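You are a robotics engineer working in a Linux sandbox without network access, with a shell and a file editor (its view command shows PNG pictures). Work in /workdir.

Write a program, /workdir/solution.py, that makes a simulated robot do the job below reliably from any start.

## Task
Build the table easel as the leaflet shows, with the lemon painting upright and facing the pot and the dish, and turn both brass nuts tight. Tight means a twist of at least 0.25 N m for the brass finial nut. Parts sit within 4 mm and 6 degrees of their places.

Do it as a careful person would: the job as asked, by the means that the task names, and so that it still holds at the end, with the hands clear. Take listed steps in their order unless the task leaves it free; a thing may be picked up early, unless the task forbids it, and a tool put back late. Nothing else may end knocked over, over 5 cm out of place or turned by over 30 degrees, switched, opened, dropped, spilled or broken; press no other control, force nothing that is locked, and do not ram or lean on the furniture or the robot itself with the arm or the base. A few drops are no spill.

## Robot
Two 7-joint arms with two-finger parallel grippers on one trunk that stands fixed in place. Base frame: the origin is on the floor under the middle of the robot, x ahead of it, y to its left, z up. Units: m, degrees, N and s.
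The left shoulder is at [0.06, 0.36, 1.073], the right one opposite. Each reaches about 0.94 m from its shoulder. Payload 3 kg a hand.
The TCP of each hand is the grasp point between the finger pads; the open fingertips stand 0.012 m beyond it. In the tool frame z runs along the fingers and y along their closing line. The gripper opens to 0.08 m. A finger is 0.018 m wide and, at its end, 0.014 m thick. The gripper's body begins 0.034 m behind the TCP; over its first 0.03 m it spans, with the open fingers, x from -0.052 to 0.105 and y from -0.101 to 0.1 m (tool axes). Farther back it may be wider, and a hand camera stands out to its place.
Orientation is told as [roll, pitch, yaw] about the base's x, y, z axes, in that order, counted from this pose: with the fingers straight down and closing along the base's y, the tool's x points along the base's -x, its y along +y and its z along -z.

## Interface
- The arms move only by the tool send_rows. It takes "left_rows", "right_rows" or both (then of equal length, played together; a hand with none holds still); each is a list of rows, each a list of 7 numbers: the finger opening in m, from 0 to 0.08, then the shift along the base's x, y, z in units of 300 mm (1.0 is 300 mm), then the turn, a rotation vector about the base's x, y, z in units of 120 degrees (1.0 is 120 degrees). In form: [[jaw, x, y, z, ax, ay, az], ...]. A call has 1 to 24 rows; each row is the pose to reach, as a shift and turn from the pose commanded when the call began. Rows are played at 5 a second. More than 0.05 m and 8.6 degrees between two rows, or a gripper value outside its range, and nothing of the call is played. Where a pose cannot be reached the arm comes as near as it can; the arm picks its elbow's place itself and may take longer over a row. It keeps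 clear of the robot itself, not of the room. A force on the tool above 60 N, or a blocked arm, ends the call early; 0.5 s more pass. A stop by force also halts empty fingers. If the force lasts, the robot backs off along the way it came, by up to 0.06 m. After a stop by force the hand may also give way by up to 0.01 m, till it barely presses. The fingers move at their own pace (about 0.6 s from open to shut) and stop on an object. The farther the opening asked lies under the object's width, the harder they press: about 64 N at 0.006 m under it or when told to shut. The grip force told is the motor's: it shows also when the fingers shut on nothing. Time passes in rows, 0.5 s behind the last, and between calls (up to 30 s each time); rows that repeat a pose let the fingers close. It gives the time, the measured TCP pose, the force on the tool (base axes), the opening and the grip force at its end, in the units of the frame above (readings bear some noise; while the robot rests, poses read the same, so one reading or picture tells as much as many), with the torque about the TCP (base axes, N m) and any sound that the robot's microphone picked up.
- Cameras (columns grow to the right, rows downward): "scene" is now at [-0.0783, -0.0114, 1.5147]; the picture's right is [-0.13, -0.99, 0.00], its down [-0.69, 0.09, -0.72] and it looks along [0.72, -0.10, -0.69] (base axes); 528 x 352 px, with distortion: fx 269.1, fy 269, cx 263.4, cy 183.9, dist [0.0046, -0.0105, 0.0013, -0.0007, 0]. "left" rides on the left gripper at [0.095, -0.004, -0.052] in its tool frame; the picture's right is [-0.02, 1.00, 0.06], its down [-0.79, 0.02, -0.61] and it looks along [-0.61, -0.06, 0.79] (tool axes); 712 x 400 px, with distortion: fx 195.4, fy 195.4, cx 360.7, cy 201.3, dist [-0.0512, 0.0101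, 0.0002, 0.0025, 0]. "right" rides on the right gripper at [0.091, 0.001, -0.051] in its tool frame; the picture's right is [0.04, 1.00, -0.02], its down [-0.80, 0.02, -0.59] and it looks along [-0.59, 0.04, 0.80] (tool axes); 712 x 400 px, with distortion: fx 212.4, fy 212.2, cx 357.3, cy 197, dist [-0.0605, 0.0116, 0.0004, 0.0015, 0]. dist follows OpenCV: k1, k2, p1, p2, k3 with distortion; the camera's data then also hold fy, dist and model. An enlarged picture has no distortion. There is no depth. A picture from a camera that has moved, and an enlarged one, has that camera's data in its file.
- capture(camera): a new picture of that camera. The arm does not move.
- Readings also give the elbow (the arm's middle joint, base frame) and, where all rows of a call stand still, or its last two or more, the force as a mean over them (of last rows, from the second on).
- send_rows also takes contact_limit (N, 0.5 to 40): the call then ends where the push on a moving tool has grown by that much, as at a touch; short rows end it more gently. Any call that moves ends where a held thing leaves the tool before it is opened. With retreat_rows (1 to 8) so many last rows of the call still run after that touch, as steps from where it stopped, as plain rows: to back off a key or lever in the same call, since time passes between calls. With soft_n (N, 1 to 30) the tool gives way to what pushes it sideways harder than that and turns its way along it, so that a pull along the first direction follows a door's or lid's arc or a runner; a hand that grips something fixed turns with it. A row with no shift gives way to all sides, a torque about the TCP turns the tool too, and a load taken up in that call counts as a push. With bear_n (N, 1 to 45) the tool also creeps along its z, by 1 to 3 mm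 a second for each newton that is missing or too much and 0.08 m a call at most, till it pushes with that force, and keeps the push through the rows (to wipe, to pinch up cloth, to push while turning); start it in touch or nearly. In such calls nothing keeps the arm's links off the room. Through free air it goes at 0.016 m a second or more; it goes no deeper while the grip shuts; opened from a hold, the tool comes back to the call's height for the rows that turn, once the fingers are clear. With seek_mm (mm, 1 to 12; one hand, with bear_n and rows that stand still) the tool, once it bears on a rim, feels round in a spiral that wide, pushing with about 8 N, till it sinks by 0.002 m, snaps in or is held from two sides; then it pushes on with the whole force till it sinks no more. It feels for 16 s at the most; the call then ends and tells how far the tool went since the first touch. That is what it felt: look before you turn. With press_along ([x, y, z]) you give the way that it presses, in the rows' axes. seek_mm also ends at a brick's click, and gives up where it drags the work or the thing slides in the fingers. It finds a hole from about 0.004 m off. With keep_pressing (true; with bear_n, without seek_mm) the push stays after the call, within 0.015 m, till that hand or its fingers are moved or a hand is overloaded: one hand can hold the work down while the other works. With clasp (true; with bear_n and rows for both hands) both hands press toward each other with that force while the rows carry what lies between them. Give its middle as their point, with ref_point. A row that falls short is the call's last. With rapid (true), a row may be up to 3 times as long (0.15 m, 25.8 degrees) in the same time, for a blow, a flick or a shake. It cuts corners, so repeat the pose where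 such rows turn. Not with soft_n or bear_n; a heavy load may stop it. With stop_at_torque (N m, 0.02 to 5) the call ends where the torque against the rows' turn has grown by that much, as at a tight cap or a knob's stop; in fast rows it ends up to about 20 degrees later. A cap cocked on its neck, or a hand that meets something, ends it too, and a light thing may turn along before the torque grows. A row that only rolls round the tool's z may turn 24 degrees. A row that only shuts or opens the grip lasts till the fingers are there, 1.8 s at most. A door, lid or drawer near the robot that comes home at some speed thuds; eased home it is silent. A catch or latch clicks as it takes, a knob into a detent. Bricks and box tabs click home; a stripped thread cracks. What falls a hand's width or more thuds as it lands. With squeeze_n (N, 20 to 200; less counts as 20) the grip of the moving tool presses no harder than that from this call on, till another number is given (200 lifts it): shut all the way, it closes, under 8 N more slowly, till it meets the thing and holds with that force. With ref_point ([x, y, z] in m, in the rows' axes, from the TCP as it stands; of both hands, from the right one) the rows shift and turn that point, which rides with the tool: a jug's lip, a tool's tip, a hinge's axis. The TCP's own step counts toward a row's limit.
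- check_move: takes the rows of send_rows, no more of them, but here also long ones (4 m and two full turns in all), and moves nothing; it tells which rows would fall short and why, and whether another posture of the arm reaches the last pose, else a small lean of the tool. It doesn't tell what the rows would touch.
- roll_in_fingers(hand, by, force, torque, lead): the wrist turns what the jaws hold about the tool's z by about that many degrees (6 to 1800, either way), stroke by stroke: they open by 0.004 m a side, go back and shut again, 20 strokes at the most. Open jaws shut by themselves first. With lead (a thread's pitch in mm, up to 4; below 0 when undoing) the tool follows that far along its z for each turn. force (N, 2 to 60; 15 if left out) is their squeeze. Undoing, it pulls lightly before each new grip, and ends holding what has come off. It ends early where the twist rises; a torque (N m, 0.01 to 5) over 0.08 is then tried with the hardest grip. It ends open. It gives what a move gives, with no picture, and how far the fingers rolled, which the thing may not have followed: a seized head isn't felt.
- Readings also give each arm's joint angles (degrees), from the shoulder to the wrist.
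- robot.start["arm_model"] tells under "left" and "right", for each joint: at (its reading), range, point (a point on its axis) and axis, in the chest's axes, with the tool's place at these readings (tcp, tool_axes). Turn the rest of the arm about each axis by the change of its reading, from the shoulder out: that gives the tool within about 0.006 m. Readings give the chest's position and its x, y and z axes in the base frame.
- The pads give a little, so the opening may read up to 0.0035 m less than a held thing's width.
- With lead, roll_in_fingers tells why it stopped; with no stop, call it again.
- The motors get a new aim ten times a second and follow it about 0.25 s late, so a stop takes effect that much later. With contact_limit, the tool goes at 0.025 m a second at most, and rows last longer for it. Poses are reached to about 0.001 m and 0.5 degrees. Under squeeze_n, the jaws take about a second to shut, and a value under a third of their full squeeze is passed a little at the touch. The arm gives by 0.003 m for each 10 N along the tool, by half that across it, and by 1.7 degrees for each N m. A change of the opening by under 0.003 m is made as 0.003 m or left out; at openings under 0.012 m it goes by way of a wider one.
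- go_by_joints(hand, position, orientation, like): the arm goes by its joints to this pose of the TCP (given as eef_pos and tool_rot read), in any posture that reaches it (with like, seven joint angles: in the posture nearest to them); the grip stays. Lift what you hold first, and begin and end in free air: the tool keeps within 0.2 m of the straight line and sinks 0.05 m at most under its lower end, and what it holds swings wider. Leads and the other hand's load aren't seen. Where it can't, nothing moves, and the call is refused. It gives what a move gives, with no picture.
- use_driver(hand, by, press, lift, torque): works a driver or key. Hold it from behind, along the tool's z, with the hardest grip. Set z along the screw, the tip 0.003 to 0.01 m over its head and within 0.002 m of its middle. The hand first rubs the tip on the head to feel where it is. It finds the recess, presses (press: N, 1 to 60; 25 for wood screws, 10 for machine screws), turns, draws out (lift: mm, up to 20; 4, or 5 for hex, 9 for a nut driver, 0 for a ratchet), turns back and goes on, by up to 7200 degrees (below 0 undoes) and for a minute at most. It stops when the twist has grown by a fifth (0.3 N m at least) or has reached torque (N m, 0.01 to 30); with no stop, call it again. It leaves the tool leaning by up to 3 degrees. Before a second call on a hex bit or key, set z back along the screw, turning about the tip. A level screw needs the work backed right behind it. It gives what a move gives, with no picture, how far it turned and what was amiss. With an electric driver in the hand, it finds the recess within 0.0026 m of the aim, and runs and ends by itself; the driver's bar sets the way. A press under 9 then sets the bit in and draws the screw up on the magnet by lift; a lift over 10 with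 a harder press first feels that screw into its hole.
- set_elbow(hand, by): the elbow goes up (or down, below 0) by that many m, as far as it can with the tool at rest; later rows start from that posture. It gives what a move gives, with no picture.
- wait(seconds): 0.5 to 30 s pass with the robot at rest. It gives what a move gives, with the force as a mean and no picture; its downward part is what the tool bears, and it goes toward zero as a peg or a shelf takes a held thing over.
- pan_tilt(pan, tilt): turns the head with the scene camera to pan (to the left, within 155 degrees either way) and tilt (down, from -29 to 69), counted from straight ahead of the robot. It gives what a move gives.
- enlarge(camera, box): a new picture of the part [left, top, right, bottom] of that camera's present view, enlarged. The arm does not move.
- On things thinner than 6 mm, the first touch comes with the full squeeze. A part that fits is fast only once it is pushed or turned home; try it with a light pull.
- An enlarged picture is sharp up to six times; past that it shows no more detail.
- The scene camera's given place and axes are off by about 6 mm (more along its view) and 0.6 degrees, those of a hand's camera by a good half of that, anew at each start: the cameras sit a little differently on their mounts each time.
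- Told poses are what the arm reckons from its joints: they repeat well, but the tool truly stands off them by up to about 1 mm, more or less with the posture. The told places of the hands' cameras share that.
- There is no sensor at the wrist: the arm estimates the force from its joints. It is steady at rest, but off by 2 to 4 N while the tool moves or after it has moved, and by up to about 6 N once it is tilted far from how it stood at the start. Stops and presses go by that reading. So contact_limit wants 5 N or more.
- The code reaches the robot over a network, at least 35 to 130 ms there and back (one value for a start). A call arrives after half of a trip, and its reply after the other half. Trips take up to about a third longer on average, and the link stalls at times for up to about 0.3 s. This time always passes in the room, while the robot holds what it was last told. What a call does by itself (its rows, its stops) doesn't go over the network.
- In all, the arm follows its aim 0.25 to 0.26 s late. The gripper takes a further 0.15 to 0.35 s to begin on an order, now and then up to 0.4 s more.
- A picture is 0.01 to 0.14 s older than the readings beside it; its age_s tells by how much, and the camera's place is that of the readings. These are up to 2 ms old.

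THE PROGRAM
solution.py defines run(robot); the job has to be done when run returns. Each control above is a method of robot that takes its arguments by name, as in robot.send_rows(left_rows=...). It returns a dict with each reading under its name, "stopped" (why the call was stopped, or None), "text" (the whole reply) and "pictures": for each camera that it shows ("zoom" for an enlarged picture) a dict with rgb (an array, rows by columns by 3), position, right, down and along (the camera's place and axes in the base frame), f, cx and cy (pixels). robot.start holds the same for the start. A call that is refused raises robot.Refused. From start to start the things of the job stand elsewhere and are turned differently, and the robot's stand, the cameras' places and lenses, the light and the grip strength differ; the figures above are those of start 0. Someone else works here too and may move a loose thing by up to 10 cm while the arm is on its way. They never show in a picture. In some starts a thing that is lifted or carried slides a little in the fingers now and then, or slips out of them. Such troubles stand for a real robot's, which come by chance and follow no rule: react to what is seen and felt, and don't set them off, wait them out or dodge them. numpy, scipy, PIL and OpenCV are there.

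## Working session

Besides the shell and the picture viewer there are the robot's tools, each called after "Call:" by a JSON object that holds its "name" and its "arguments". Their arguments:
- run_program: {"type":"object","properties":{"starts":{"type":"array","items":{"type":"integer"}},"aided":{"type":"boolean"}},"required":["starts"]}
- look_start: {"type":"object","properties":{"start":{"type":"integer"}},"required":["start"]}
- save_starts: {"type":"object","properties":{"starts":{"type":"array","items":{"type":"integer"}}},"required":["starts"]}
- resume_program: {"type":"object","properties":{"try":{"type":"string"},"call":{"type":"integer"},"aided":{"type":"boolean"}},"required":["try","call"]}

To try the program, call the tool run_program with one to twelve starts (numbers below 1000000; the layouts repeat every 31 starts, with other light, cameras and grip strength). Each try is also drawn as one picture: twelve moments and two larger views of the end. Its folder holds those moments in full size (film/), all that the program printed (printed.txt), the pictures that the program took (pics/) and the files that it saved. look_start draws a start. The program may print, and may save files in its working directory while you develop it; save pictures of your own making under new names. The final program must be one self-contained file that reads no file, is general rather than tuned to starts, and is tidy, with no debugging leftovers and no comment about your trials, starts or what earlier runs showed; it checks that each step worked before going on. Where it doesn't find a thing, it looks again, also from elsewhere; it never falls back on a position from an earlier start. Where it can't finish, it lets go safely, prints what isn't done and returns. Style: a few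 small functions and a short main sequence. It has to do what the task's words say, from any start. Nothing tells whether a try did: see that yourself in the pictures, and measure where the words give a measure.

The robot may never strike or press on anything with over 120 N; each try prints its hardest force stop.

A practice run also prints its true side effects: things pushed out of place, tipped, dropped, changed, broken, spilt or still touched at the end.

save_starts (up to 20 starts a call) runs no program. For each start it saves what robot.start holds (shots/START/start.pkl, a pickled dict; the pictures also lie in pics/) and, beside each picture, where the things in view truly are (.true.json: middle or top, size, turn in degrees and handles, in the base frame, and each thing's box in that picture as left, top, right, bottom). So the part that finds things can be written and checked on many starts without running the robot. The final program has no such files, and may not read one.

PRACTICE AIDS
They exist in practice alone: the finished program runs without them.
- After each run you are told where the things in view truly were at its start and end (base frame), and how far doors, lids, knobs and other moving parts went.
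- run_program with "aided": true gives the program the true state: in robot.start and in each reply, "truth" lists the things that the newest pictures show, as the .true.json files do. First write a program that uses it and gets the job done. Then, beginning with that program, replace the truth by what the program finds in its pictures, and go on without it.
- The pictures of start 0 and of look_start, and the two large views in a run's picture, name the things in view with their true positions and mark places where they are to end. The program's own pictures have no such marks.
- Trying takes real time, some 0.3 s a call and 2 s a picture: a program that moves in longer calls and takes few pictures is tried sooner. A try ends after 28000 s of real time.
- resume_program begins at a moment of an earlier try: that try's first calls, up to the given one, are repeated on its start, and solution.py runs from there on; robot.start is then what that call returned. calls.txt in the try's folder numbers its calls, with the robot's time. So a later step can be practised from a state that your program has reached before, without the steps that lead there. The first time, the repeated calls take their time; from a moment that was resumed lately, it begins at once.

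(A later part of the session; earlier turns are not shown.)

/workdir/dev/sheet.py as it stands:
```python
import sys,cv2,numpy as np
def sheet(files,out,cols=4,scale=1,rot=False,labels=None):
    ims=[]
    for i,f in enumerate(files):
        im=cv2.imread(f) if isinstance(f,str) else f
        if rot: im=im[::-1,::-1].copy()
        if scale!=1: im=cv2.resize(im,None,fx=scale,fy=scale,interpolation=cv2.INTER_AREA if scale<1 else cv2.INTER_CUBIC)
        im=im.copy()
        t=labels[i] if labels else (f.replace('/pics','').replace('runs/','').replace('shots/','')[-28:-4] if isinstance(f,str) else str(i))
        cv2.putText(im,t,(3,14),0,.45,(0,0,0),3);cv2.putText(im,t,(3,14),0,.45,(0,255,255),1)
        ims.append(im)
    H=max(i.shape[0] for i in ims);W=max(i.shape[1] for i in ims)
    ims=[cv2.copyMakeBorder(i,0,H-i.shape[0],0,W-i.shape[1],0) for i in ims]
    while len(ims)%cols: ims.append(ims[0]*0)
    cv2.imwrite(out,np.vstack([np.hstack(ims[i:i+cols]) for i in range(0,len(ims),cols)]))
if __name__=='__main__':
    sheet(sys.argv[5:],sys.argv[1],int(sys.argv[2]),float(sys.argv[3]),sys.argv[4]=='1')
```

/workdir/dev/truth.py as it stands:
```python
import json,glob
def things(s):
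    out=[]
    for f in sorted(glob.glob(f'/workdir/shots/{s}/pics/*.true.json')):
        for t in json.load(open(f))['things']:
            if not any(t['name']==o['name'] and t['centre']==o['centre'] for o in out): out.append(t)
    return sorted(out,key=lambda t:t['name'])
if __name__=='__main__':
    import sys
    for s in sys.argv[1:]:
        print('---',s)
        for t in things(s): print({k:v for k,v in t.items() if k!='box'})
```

View /workdir/dev/s.png

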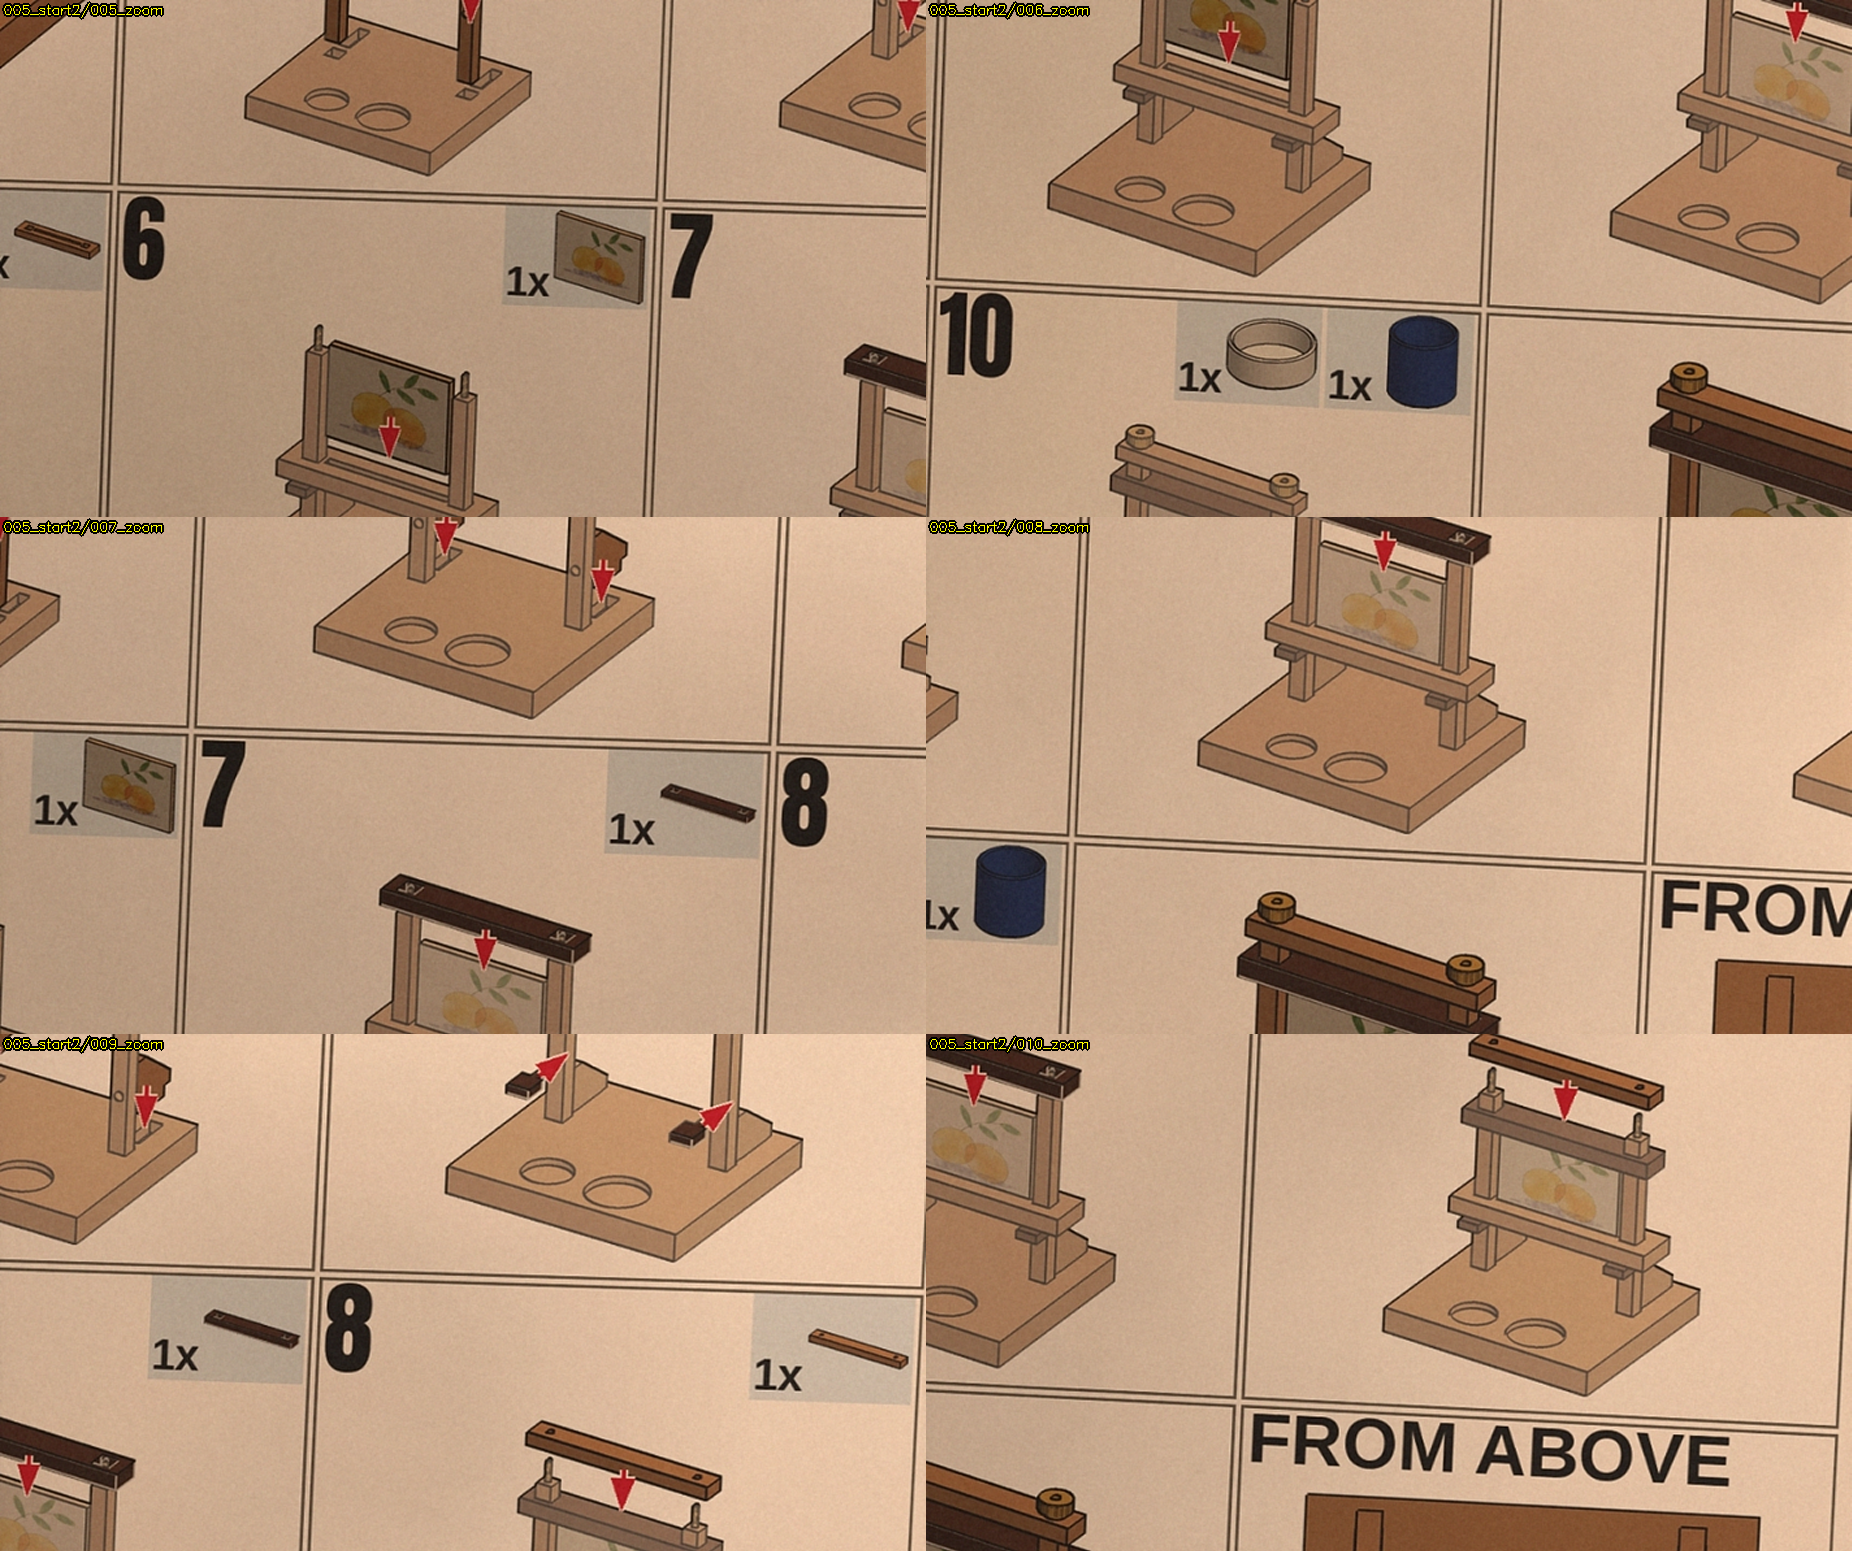

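View /workdir/dev/s2.png

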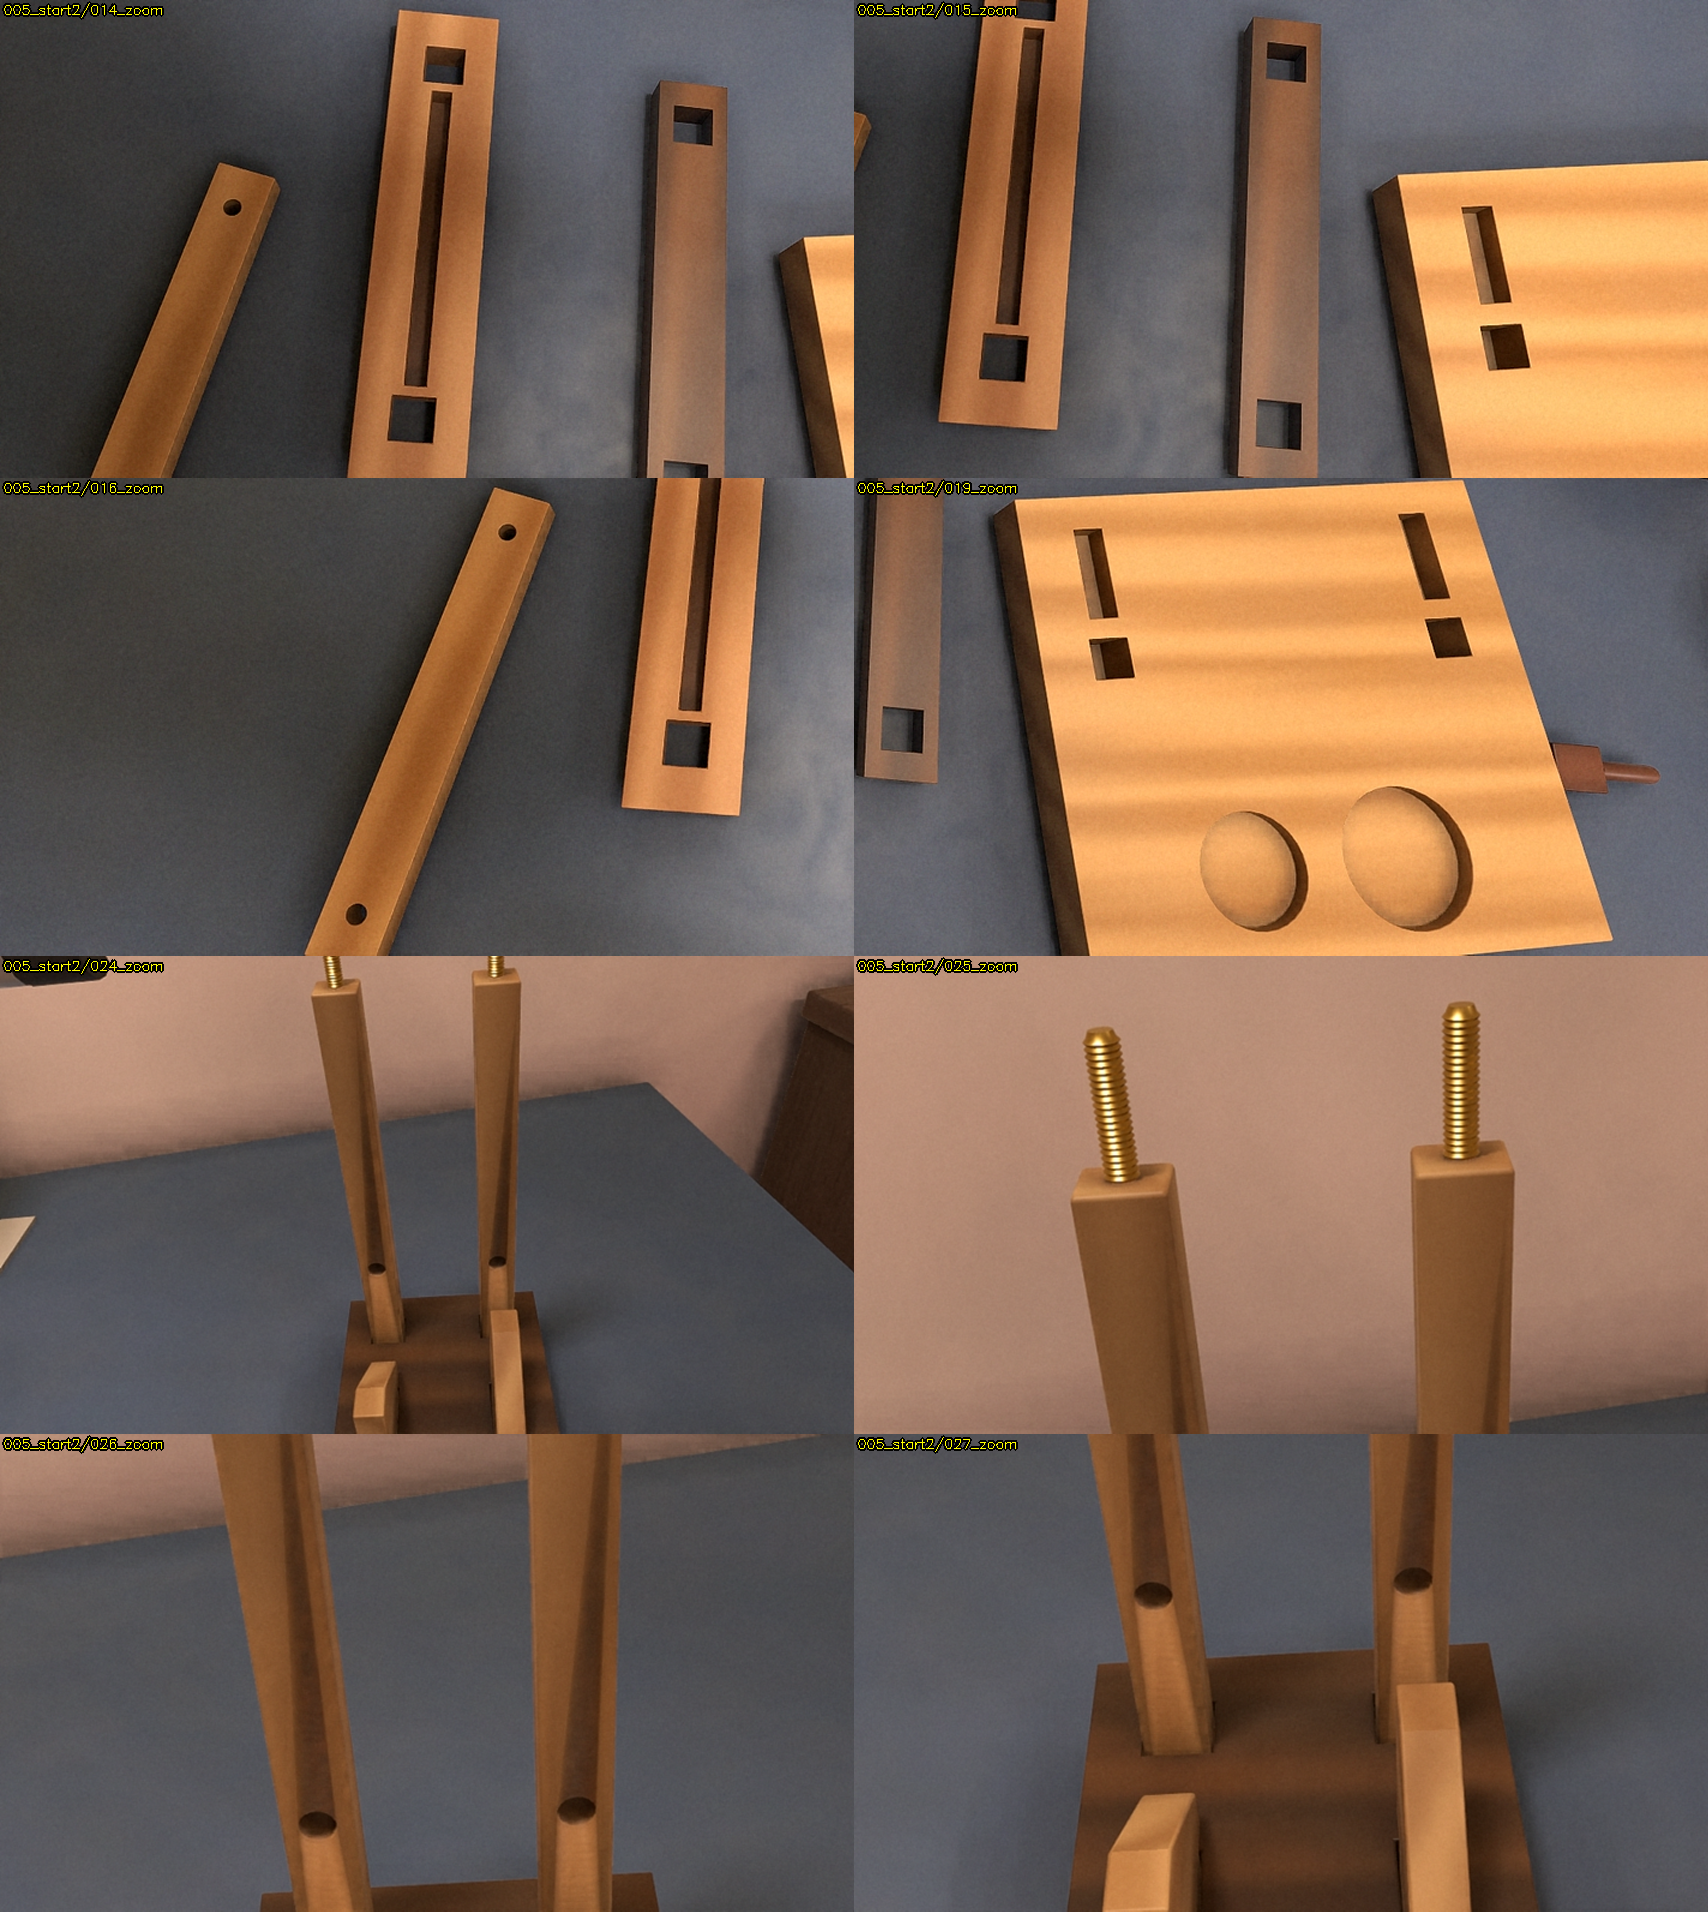

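View /workdir/dev/s3.png

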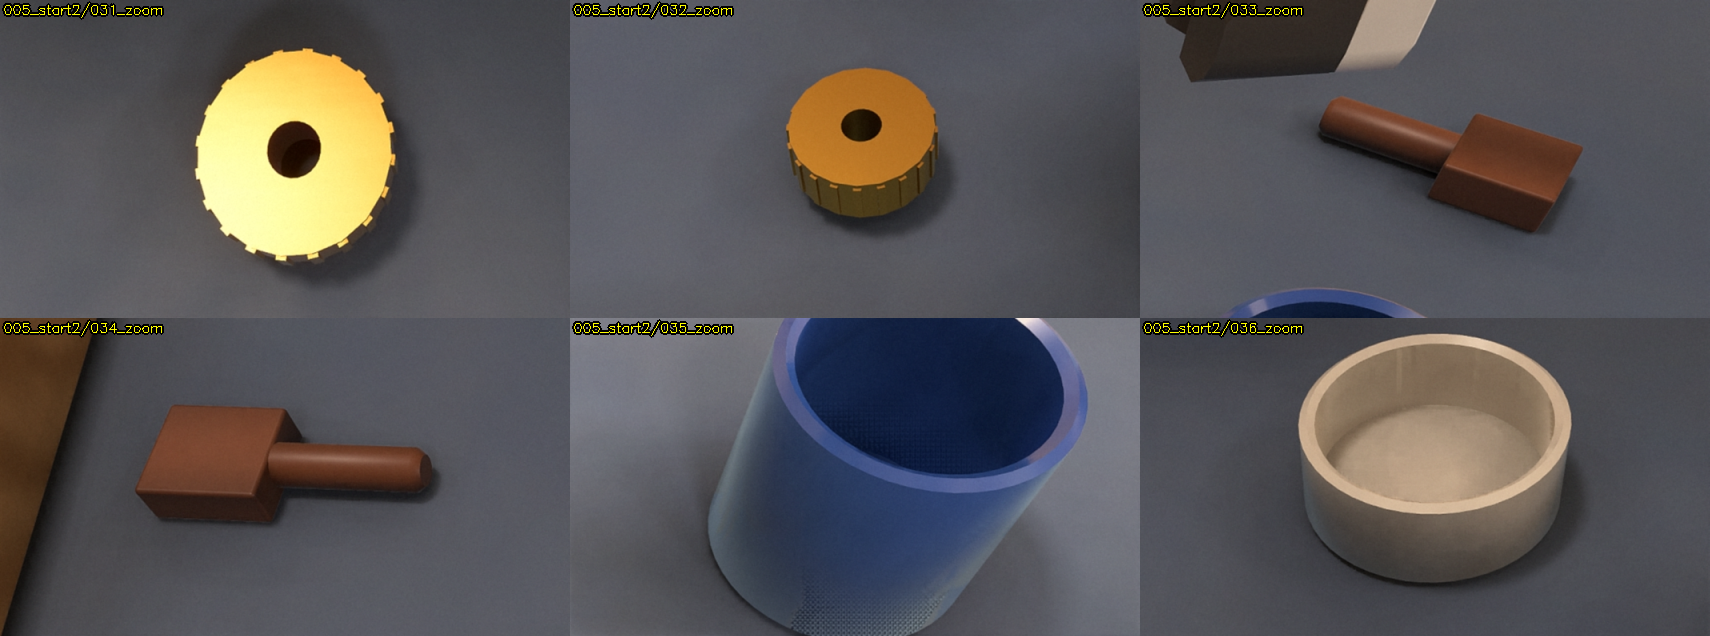

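Call:
{"name": "save_starts", "arguments": {"starts": [31,32,33,34,35,36,37,38,39,40,62,63,64,1000,1001,1002,1003,54321,77777,999999]}}

```text
shots/31: start.pkl, pics/000_scene.true.json, pics/000_right.true.json, pics/000_left.true.json
shots/32: start.pkl, pics/000_scene.true.json, pics/000_right.true.json, pics/000_left.true.json
shots/33: start.pkl, pics/000_scene.true.json, pics/000_right.true.json, pics/000_left.true.json
shots/34: start.pkl, pics/000_scene.true.json, pics/000_right.true.json, pics/000_left.true.json
shots/35: start.pkl, pics/000_scene.true.json, pics/000_right.true.json, pics/000_left.true.json
shots/36: start.pkl, pics/000_scene.true.json, pics/000_right.true.json, pics/000_left.true.json
shots/37: start.pkl, pics/000_scene.true.json, pics/000_right.true.json, pics/000_left.true.json
shots/38: start.pkl, pics/000_scene.true.json, pics/000_right.true.json, pics/000_left.true.json
shots/39: start.pkl, pics/000_scene.true.json, pics/000_right.true.json, pics/000_left.true.json
shots/40: start.pkl, pics/000_scene.true.json, pics/000_right.true.json, pics/000_left.true.json
shots/62: start.pkl, pics/000_scene.true.json, pics/000_right.true.json, pics/000_left.true.json
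shots/63: start.pkl, pics/000_scene.true.json, pics/000_right.true.json, pics/000_left.true.json
shots/64: start.pkl, pics/000_scene.true.json, pics/000_right.true.json, pics/000_left.true.json
shots/1000: start.pkl, pics/000_scene.true.json, pics/000_right.true.json, pics/000_left.true.json
shots/1001: start.pkl, pics/000_scene.true.json, pics/000_right.true.json, pics/000_left.true.json
shots/1002: start.pkl, pics/000_scene.true.json, pics/000_right.true.json, pics/000_left.true.json
shots/1003: start.pkl, pics/000_scene.true.json, pics/000_right.true.json, pics/000_left.true.json
shots/54321: start.pkl, pics/000_scene.true.json, pics/000_right.true.json, pics/000_left.true.json
shots/77777: start.pkl, pics/000_scene.true.json, pics/000_right.true.json, pics/000_left.true.json
shots/999999: start.pkl, pics/000_scene.true.json, pics/000_right.true.json, pics/000_left.true.json
```

```bash
cd /workdir; cat > dev/stat.py <<'E'
import sys,os; sys.path.insert(0,'/workdir/dev')
from truth import things
import numpy as np, pickle
S={}
for s in sorted(map(int,os.listdir('shots'))):
    T={}
    for t in things(s): T.setdefault(t['name'],[]).append(t)
    b=T['easel base'][0]; sc=b['size'][0]/.21
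    for n,v in T.items(): S.setdefault(n,[]).append(np.array(v[0]['size'])/sc)
    u=T['easel upright'];d=np.array(u[1]['centre'])-u[0]['centre']; ry=np.degrees(np.arctan2(d[1],d[0]))
    if ry>0: ry-=180
    rel=lambda t:int(round(((t['yaw']-ry+45)%360-45)/90)*90)
    st=pickle.load(open(f'shots/{s}/start.pkl','rb'))
    print(s,s%31,'s%.3f'%sc,b['centre'][:2],b['yaw'],b['foot_top_z'][0],'up',u[0]['centre'][:2],round(ry),[rel(t) for t in u],'br',[rel(t) for t in T['easel brace']],'pt',T['lemon painting'][0]['yaw'],'tilt',[(t['name'],t['tilt']) for t in things(s) if t['tilt']],'f',st['pictures']['left']['f'],st['pictures']['right']['f'],st['pictures']['scene']['f'])
for n,v in S.items(): print(n,np.round(np.mean(v,0)*1000,1),np.round(np.std(v,0)*1000,2))
E
mv dev/stat.py dev/stats0.py; python3 dev/stats0.py; python3 dev/sheet.py dev/s.png 1 2.2 1 runs/005_start2/pics/004_zoom.png
```

```text
0 0 s0.938 [0.781, -0.079] -114.0 0.742 up [0.887, -0.3] -123 [180, 180] br [0, 0] pt 48.0 tilt [] f 195.4 212.4 269.1
1 1 s0.962 [0.741, 0.011] -101.0 0.739 up [0.803, -0.167] -73 [180, 180] br [0, 0] pt 94.0 tilt [] f 200.7 209.7 275.3
2 2 s0.933 [0.701, 0.014] -89.0 0.733 up [0.892, -0.192] -102 [180, 180] br [0, 180] pt 79.0 tilt [] f 223.3 234.3 246.4
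3 3 s0.929 [0.726, 0.083] -75.0 0.745 up [0.877, -0.062] -71 [180, 180] br [0, 0] pt 127.0 tilt [] f 240.0 219.7 265.1
4 4 s0.962 [0.773, -0.005] -79.0 0.74 up [0.774, -0.187] -104 [180, 180] br [0, 0] pt 99.0 tilt [] f 220.9 226.6 257.2
5 5 s0.952 [0.675, 0.11] -76.0 0.738 up [0.777, -0.045] -102 [180, 180] br [0, 0] pt 124.0 tilt [] f 229.9 303.6 227.2
6 6 s0.957 [0.782, 0.079] -90.0 0.747 up [0.854, -0.08] -93 [180, 180] br [0, 0] pt 103.0 tilt [] f 208.1 227.9 233.5
7 7 s0.943 [0.764, -0.025] -72.0 0.731 up [0.843, -0.191] -104 [180, 180] br [0, 0] pt 88.0 tilt [] f 195.0 172.3 269.9
8 8 s0.995 [0.744, -0.038] -88.0 0.746 up [0.75, -0.23] -112 [180, 90] br [0, 0] pt 118.0 tilt [] f 252.9 226.9 204.0
9 9 s0.981 [0.745, -0.046] -71.0 0.737 up [0.813, -0.227] -104 [180, 180] br [0, 0] pt 97.0 tilt [] f 231.7 197.5 256.5
10 10 s0.938 [0.707, -0.015] -82.0 0.732 up [0.961, -0.168] -109 [180, 180] br [0, 0] pt 122.0 tilt [] f 195.8 266.3 282.1
11 11 s0.971 [0.724, -0.038] -87.0 0.749 up [0.872, -0.25] -102 [270, 180] br [0, 0] pt 100.0 tilt [] f 204.5 223.5 218.7
12 12 s0.962 [0.814, 0.089] -69.0 0.733 up [0.817, -0.103] -98 [270, 180] br [0, 0] pt 116.0 tilt [] f 208.1 221.4 276.6
13 13 s0.971 [0.767, -0.083] -95.0 0.737 up [0.885, -0.239] -93 [180, 180] br [0, 0] pt 87.0 tilt [] f 194.6 200.4 287.7
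14 14 s0.976 [0.782, 0.081] -101.0 0.748 up [0.827, -0.089] -106 [180, 180] br [0, 0] pt 85.0 tilt [] f 216.9 285.4 252.0
15 15 s0.981 [0.743, -0.064] -95.0 0.732 up [0.771, -0.252] -119 [180, 180] br [0, 0] pt 114.0 tilt [] f 250.9 215.6 253.5
16 16 s0.933 [0.741, -0.103] -115.0 0.73 up [0.811, -0.299] -99 [270, 180] br [0, 0] pt 68.0 tilt [] f 213.0 186.8 255.7
17 17 s0.981 [0.768, -0.022] -106.0 0.748 up [0.814, -0.233] -91 [180, 180] br [0, 0] pt 91.0 tilt [] f 228.9 211.9 256.6
18 18 s0.962 [0.73, 0.016] -79.0 0.73 up [0.888, -0.171] -88 [180, 180] br [0, 0] pt 76.0 tilt [] f 259.1 244.7 265.9
19 19 s0.962 [0.769, 0.075] -67.0 0.732 up [0.897, -0.098] -95 [180, 180] br [0, 0] pt -62.0 tilt [] f 226.2 241.5 227.0
20 20 s1.000 [0.773, 0.061] -88.0 0.736 up [0.854, -0.105] -84 [180, 180] br [0, 0] pt -76.0 tilt [] f 251.6 238.4 244.0
21 21 s0.933 [0.685, -0.069] -98.0 0.739 up [0.844, -0.272] -108 [180, 180] br [0, 0] pt 70.0 tilt [] f 199.6 243.6 253.6
22 22 s0.967 [0.758, -0.006] -105.0 0.744 up [0.782, -0.184] -81 [180, 180] br [0, 0] pt 73.0 tilt [] f 262.0 201.9 270.4
23 23 s0.976 [0.744, 0.03] -108.0 0.73 up [0.858, -0.154] -91 [180, 180] br [0, 0] pt 91.0 tilt [] f 169.6 207.8 269.3
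24 24 s1.000 [0.774, 0.063] -88.0 0.741 up [0.88, -0.089] -67 [180, 180] br [0, 0] pt 96.0 tilt [] f 257.9 179.9 300.6
25 25 s0.990 [0.737, -0.023] -111.0 0.736 up [0.964, -0.128] -88 [180, 180] br [0, 0] pt 83.0 tilt [] f 195.3 168.5 216.3
26 26 s0.943 [0.774, 0.059] -80.0 0.731 up [0.784, -0.101] -61 [180, 180] br [0, 0] pt 103.0 tilt [] f 192.4 248.0 225.9
27 27 s0.981 [0.739, -0.05] -118.0 0.741 up [0.907, -0.203] -103 [180, 180] br [0, 0] pt 103.0 tilt [] f 212.4 219.4 291.0
28 28 s0.929 [0.721, -0.013] -64.0 0.736 up [0.822, -0.201] -89 [180, 0] br [0, 0] pt 57.0 tilt [] f 202.9 181.4 265.1
29 29 s0.967 [0.767, 0.134] -80.0 0.748 up [0.789, -0.014] -47 [180, 180] br [0, 0] pt 89.0 tilt [] f 216.6 334.2 231.0
30 30 s0.952 [0.729, -0.042] -102.0 0.736 up [0.825, -0.226] -114 [180, 180] br [0, 0] pt 86.0 tilt [] f 197.1 200.7 215.6
31 0 s0.938 [0.781, -0.079] -114.0 0.742 up [0.887, -0.3] -123 [180, 180] br [0, 0] pt 48.0 tilt [] f 220.9 229.2 225.2
32 1 s0.962 [0.741, 0.011] -101.0 0.739 up [0.803, -0.167] -73 [180, 180] br [0, 0] pt 94.0 tilt [] f 268.4 215.2 232.8
33 2 s0.933 [0.701, 0.014] -89.0 0.733 up [0.892, -0.192] -102 [180, 180] br [0, 180] pt 79.0 tilt [] f 231.9 243.1 270.8
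34 3 s0.929 [0.726, 0.083] -75.0 0.745 up [0.877, -0.062] -71 [180, 180] br [0, 0] pt 127.0 tilt [] f 230.9 259.9 245.2
35 4 s0.962 [0.773, -0.005] -79.0 0.74 up [0.774, -0.187] -104 [180, 180] br [0, 0] pt 99.0 tilt [] f 248.4 223.3 290.3
36 5 s0.952 [0.675, 0.11] -76.0 0.738 up [0.777, -0.045] -102 [180, 180] br [0, 0] pt 124.0 tilt [] f 199.7 273.9 217.0
37 6 s0.957 [0.782, 0.079] -90.0 0.747 up [0.854, -0.08] -93 [180, 180] br [0, 0] pt 103.0 tilt [] f 189.9 208.9 225.9
38 7 s0.943 [0.764, -0.025] -72.0 0.731 up [0.843, -0.191] -104 [180, 180] br [0, 0] pt 88.0 tilt [] f 270.4 252.4 255.8
39 8 s0.995 [0.744, -0.038] -88.0 0.746 up [0.75, -0.23] -112 [180, 90] br [0, 0] pt 118.0 tilt [] f 210.3 204.7 208.5
40 9 s0.981 [0.745, -0.046] -71.0 0.737 up [0.813, -0.227] -104 [180, 180] br [0, 0] pt 97.0 tilt [] f 203.6 217.2 244.0
62 0 s0.938 [0.781, -0.079] -114.0 0.742 up [0.887, -0.3] -123 [180, 180] br [0, 0] pt 48.0 tilt [] f 284.3 191.1 270.1
63 1 s0.962 [0.741, 0.011] -101.0 0.739 up [0.803, -0.167] -73 [180, 180] br [0, 0] pt 94.0 tilt [] f 206.3 202.7 267.0
64 2 s0.933 [0.701, 0.014] -89.0 0.733 up [0.892, -0.192] -102 [180, 180] br [0, 180] pt 79.0 tilt [] f 215.2 186.6 236.7
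1000 8 s0.995 [0.744, -0.038] -88.0 0.746 up [0.75, -0.23] -112 [180, 90] br [0, 0] pt 118.0 tilt [] f 207.8 199.4 226.6
1001 9 s0.981 [0.745, -0.046] -71.0 0.737 up [0.813, -0.227] -104 [180, 180] br [0, 0] pt 97.0 tilt [] f 188.1 207.2 276.7
1002 10 s0.938 [0.707, -0.015] -82.0 0.732 up [0.961, -0.168] -109 [180, 180] br [0, 0] pt 122.0 tilt [] f 224.3 259.6 272.1
1003 11 s0.971 [0.724, -0.038] -87.0 0.749 up [0.872, -0.25] -102 [270, 180] br [0, 0] pt 100.0 tilt [] f 187.2 208.8 227.4
54321 9 s0.981 [0.745, -0.046] -71.0 0.737 up [0.813, -0.227] -104 [180, 180] br [0, 0] pt 97.0 tilt [] f 216.2 198.0 219.4
77777 29 s0.967 [0.767, 0.134] -80.0 0.748 up [0.789, -0.014] -47 [180, 180] br [0, 0] pt 89.0 tilt [] f 235.0 246.9 222.3
999999 1 s0.962 [0.741, 0.011] -101.0 0.739 up [0.803, -0.167] -73 [180, 180] br [0, 0] pt 94.0 tilt [] f 187.1 244.5 243.4
blue water pot [41.9 41.9 40. ] [0.28 0.28 0.34]
brass finial nut [23.9 22.7 13.1] [0.33 0.28 0.33]
dark clamp bar [189.9  30.   15. ] [0.4  0.25 0.3 ]
easel base [210.  189.9  25.9] [0.   0.4  0.28]
easel brace [12.1 55.  50. ] [0.33 0.28 0.27]
easel head rail [183.9  23.9  13.1] [0.37 0.33 0.33]
easel ledge [200.  44.  16.] [0.44 0.28 0.29]
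easel upright [ 16.  16. 218.] [0.29 0.29 0.54]
ledge peg [20.1 49.   8.3] [0.3  0.28 0.18]
lemon painting [122.9   8.1  88. ] [0.33 0.33 0.35]
slotted block [80.  50.  20.1] [0.32 0.27 0.31]
white paint dish [52. 52. 18.] [0.3  0.3  0.29]
parts block [100.5 116.6  30.1] [0. 0. 0.]
```

View /workdir/dev/s.png

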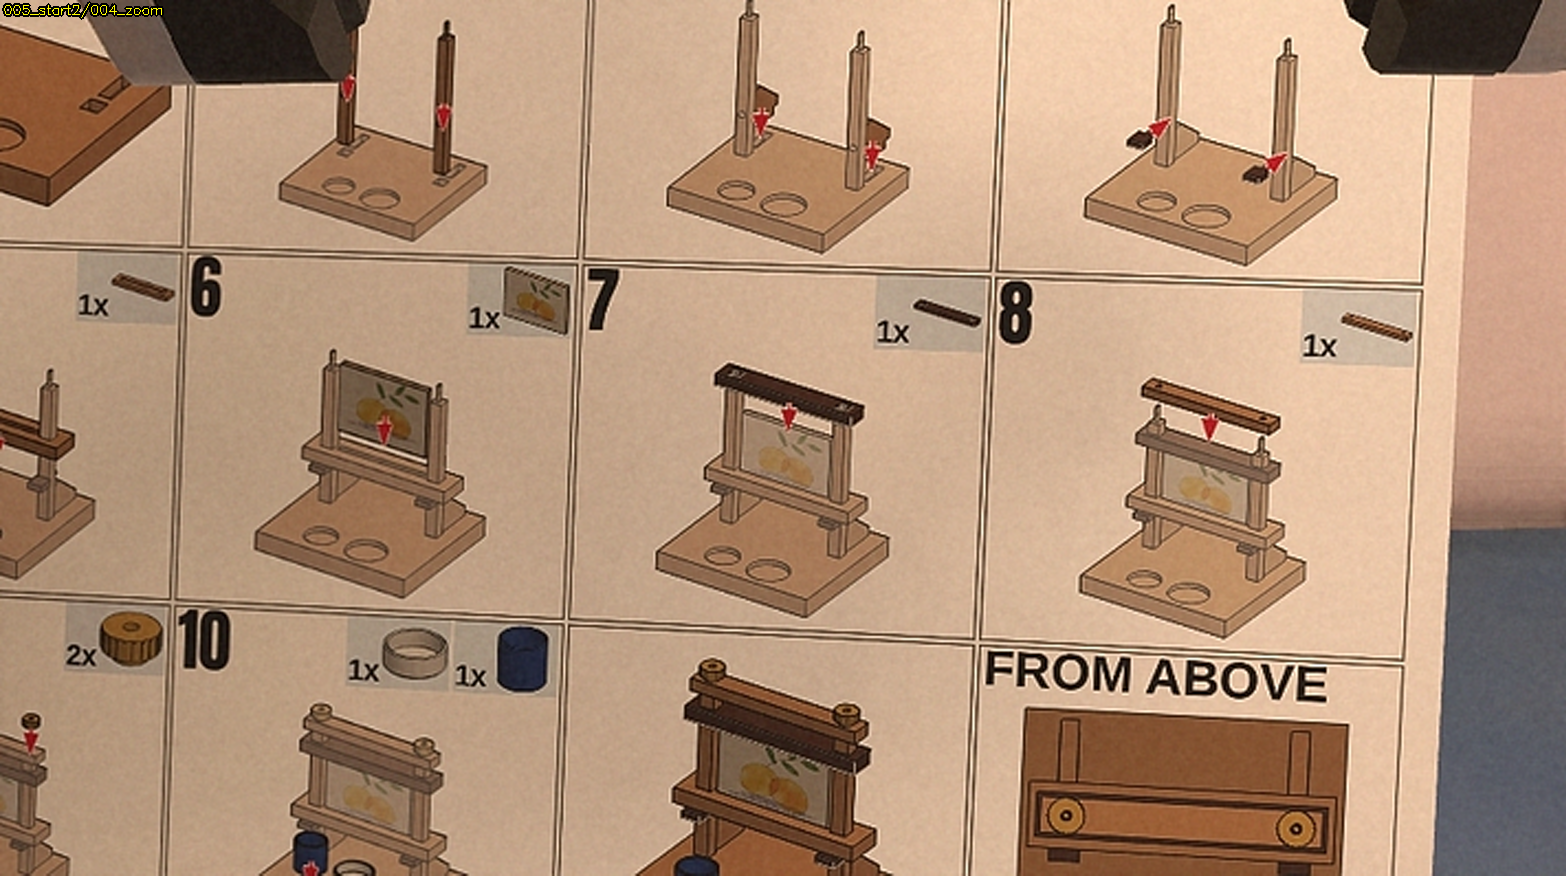

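```bash
cd /workdir
cat > dev/base1.py <<'E'
import numpy as np, cv2, pickle, time
from scipy.spatial.transform import Rotation as Rot
R0=np.diag([-1.,1,-1])
def rz(a): return Rot.from_euler('z',a,degrees=True).as_matrix()
def ry(a): return Rot.from_euler('y',a,degrees=True).as_matrix()
def rx(a): return Rot.from_euler('x',a,degrees=True).as_matrix()
def ori(yaw=0,pitch=0,roll=0): return rz(yaw)@ry(pitch)@rx(roll)@R0
def rv(R): return np.degrees(Rot.from_matrix(R).as_rotvec())
def rm(w): return Rot.from_rotvec(np.radians(w)).as_matrix()
class Rig:
    def __init__(s,robot):
        s.r=robot; s.last=robot.start; s.jaw={h:(min(0.08,s.last[h+'_width']) if s.last[h+'_grasp_force']<3 else 0.0) for h in('left','right')}
        s.cmd={h:s.pose(h) for h in s.jaw}; s.cam={}
        for h in s.jaw:
            if h in s.last.get('pictures',{}): s.setcam(h,s.last['pictures'][h])
            else: s.setcam(h,robot.capture(camera=h)['pictures'][h])
    def setcam(s,h,c):
        p,R=s.pose(h); s.cam[h]=(R.T@(c['position']-p),R.T@np.array([c['right'],c['down'],c['along']]).T,c)
    def call(s,name,**k):
        o=getattr(s.r,name)(**k)
        if 'left_eef_pos' in o: s.last=o
        if o.get('stopped'): print('STOP',name,o['stopped'])
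        ex=[l for l in o['text'].split('\n') if not l.startswith(('left_','right_','time','chest','head','stops so','left joints','right joints','stopped in','taken')) and 'times; it has' not in l]
        if ex: print('  TEXT',name,ex)
        return o
    def pose(s,h):
        r=s.last[h+'_tool_rot']
        return np.array(s.last[h+'_eef_pos']), ori(r[2],r[1],r[0])
    def move(s,h,p=None,R=None,jaw=None,step=0.04,turn=8,hold=0,**k):
        if p is None: p=s.cmd[h][0]
        if R is None: R=s.cmd[h][1]
        p=np.array(p,float)
        for it in range(8):
            p0,Ra=s.cmd[h]
            if jaw is not None: s.jaw[h]=jaw
            d=p-p0; w=rv(R@Ra.T)
            n=int(max(1,np.ceil(np.linalg.norm(d)/step),np.ceil(np.linalg.norm(w)/turn)))
            rows=[[s.jaw[h],*(d*i/n/0.3),*(w*i/n/120)] for i in range(1,n+1)]
            rows+=[rows[-1]]*hold
            o=s.call('send_rows',**{h+'_rows':[[float(x) for x in r] for r in rows[:24]]},**k)
            l=np.array(rows[:24][-1]); s.cmd[h]=(p0+l[1:4]*.3,rm(l[4:]*120)@Ra)
            if o['stopped'] or 'bear_n' in k or 'soft_n' in k: s.cmd[h]=s.pose(h)
            if n<=24 or o['stopped']: break
        return o
    def fine(s,h,p,R,n=3,log=False):
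        s.move(h,p,R,hold=1)
        for i in range(n+1):
            q,Q=s.pose(h); e=p-q; w=rv(R@Q.T)
            if log: print('   err',np.round(e*1000,2),np.round(w,2))
            if i==n or (np.linalg.norm(e)<.0002 and np.linalg.norm(w)<.12) or np.linalg.norm(e)>.005: break
            s.move(h,s.cmd[h][0]+e,rm(w)@s.cmd[h][1],hold=1)
    def show(s,h,tag=''):
        l=s.last; print(tag,'t',l['time'],l[h+'_eef_pos'],l[h+'_tool_rot'],'F',l[h+'_ft_force'],'T',l[h+'_torque'],'w',l[h+'_width'],l[h+'_grasp_force'],l[h+'_joint angles'])
    def zoom(s,h,X,size):
        p,R=s.pose(h); cp,cR,c=s.cam[h]
        d=(R@cR).T@(np.array(X)-p-R@cp); x=d[:2]/d[2]; r2=x@x; x=x*(1+c['dist'][0]*r2+c['dist'][1]*r2*r2)
        u,v=x*c['f']+[c['cx'],c['cy']]; hh=min(399,size*c['f']/d[2]); w=min(711,hh*1.78)
        u=np.clip(u,w/2,711-w/2);v=np.clip(v,hh/2,399-hh/2)
        return s.call('enlarge',camera=h,box=[float(u-w/2),float(v-hh/2),float(u+w/2),float(v+hh/2)])
    def aim(s,h,X,d,R,ang=30):
        al=np.array([-np.sin(np.radians(ang)),0,np.cos(np.radians(ang))])
        return np.array(X)-R@(s.cam[h][0]+al*d),R
def truths(o,T=None):
    N={}
    for t in o.get('truth',[]): N.setdefault(t['name'],[]).append(t)
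    return {**(T or {}),**N}
def C(t): return np.array(t['centre'])
E
cat > dev/e2.py <<'E'
def run(robot):
    g=Rig(robot); T=truths(robot.start); B=C(T['easel base'][0])+[0,0,.012]
    t0=time.time()
    g.move('left',[0.36,0.3,1.1],ori())
    for h,m in (('right',1),('left',-1)):
        g.move(h,[0.55,-.1*m,1.05],ori())
        for yaw,pitch,roll,d in ((0,0,0,.26),(0,-25,0,.28),(0,0,0,.4),(0,-10,30,.28),(0,-10,-20,.28),(45,0,0,.28),(90,-10,0,.28),(90,0,-25,.3),(150,20,0,.3),(40,0,0,.36),(-30,-10,0,.3)):
            p,R=g.aim(h,B,d,ori(yaw*m,pitch,roll*m),24)
            print(h,yaw,pitch,roll,p)
            g.fine(h,p,R,2,True); g.show(h); g.zoom(h,B,.24)
        if m==1:
            g.move(h,[0.55,-.3,1.05],ori(30))
            for t in T['easel brace']:
                g.move(h,[0.76,-.33,.87],ori(70,-15),hold=2); g.zoom(h,C(t),.08)
            g.zoom(h,C(T['easel upright'][1]),.24)
            g.move(h,[0.72,-.26,.87],ori(30,-15),hold=2); g.zoom(h,C(t),.12); g.zoom(h,C(T['easel upright'][1]),.24); g.zoom(h,C(T['easel upright'][1])+[0,0,.085],.05)
        else:
            X=C(T['lemon painting'][0])
            g.move(h,*g.aim(h,X,.25,ori(-20,-10)),hold=2); g.zoom(h,X,.14)
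            g.move(h,[.62,.24,.98],ori(-90),hold=2); g.zoom(h,X,.14)
            g.move(h,[.66,.22,.92],ori(-170),hold=2); g.zoom(h,X,.14)
            g.move(h,[.55,.22,1.05],ori(-80))
        g.move(h,[0.36,-.3*m,1.1],ori())
    robot.pan_tilt(pan=0,tilt=42)
    robot.capture(camera='scene')
    robot.enlarge(camera='scene',box=[150,110,280,230]);robot.enlarge(camera='scene',box=[260,110,400,230])
    print(time.time()-t0)
E
cat dev/base1.py dev/e2.py > solution.py
```

```text
(no output)
```

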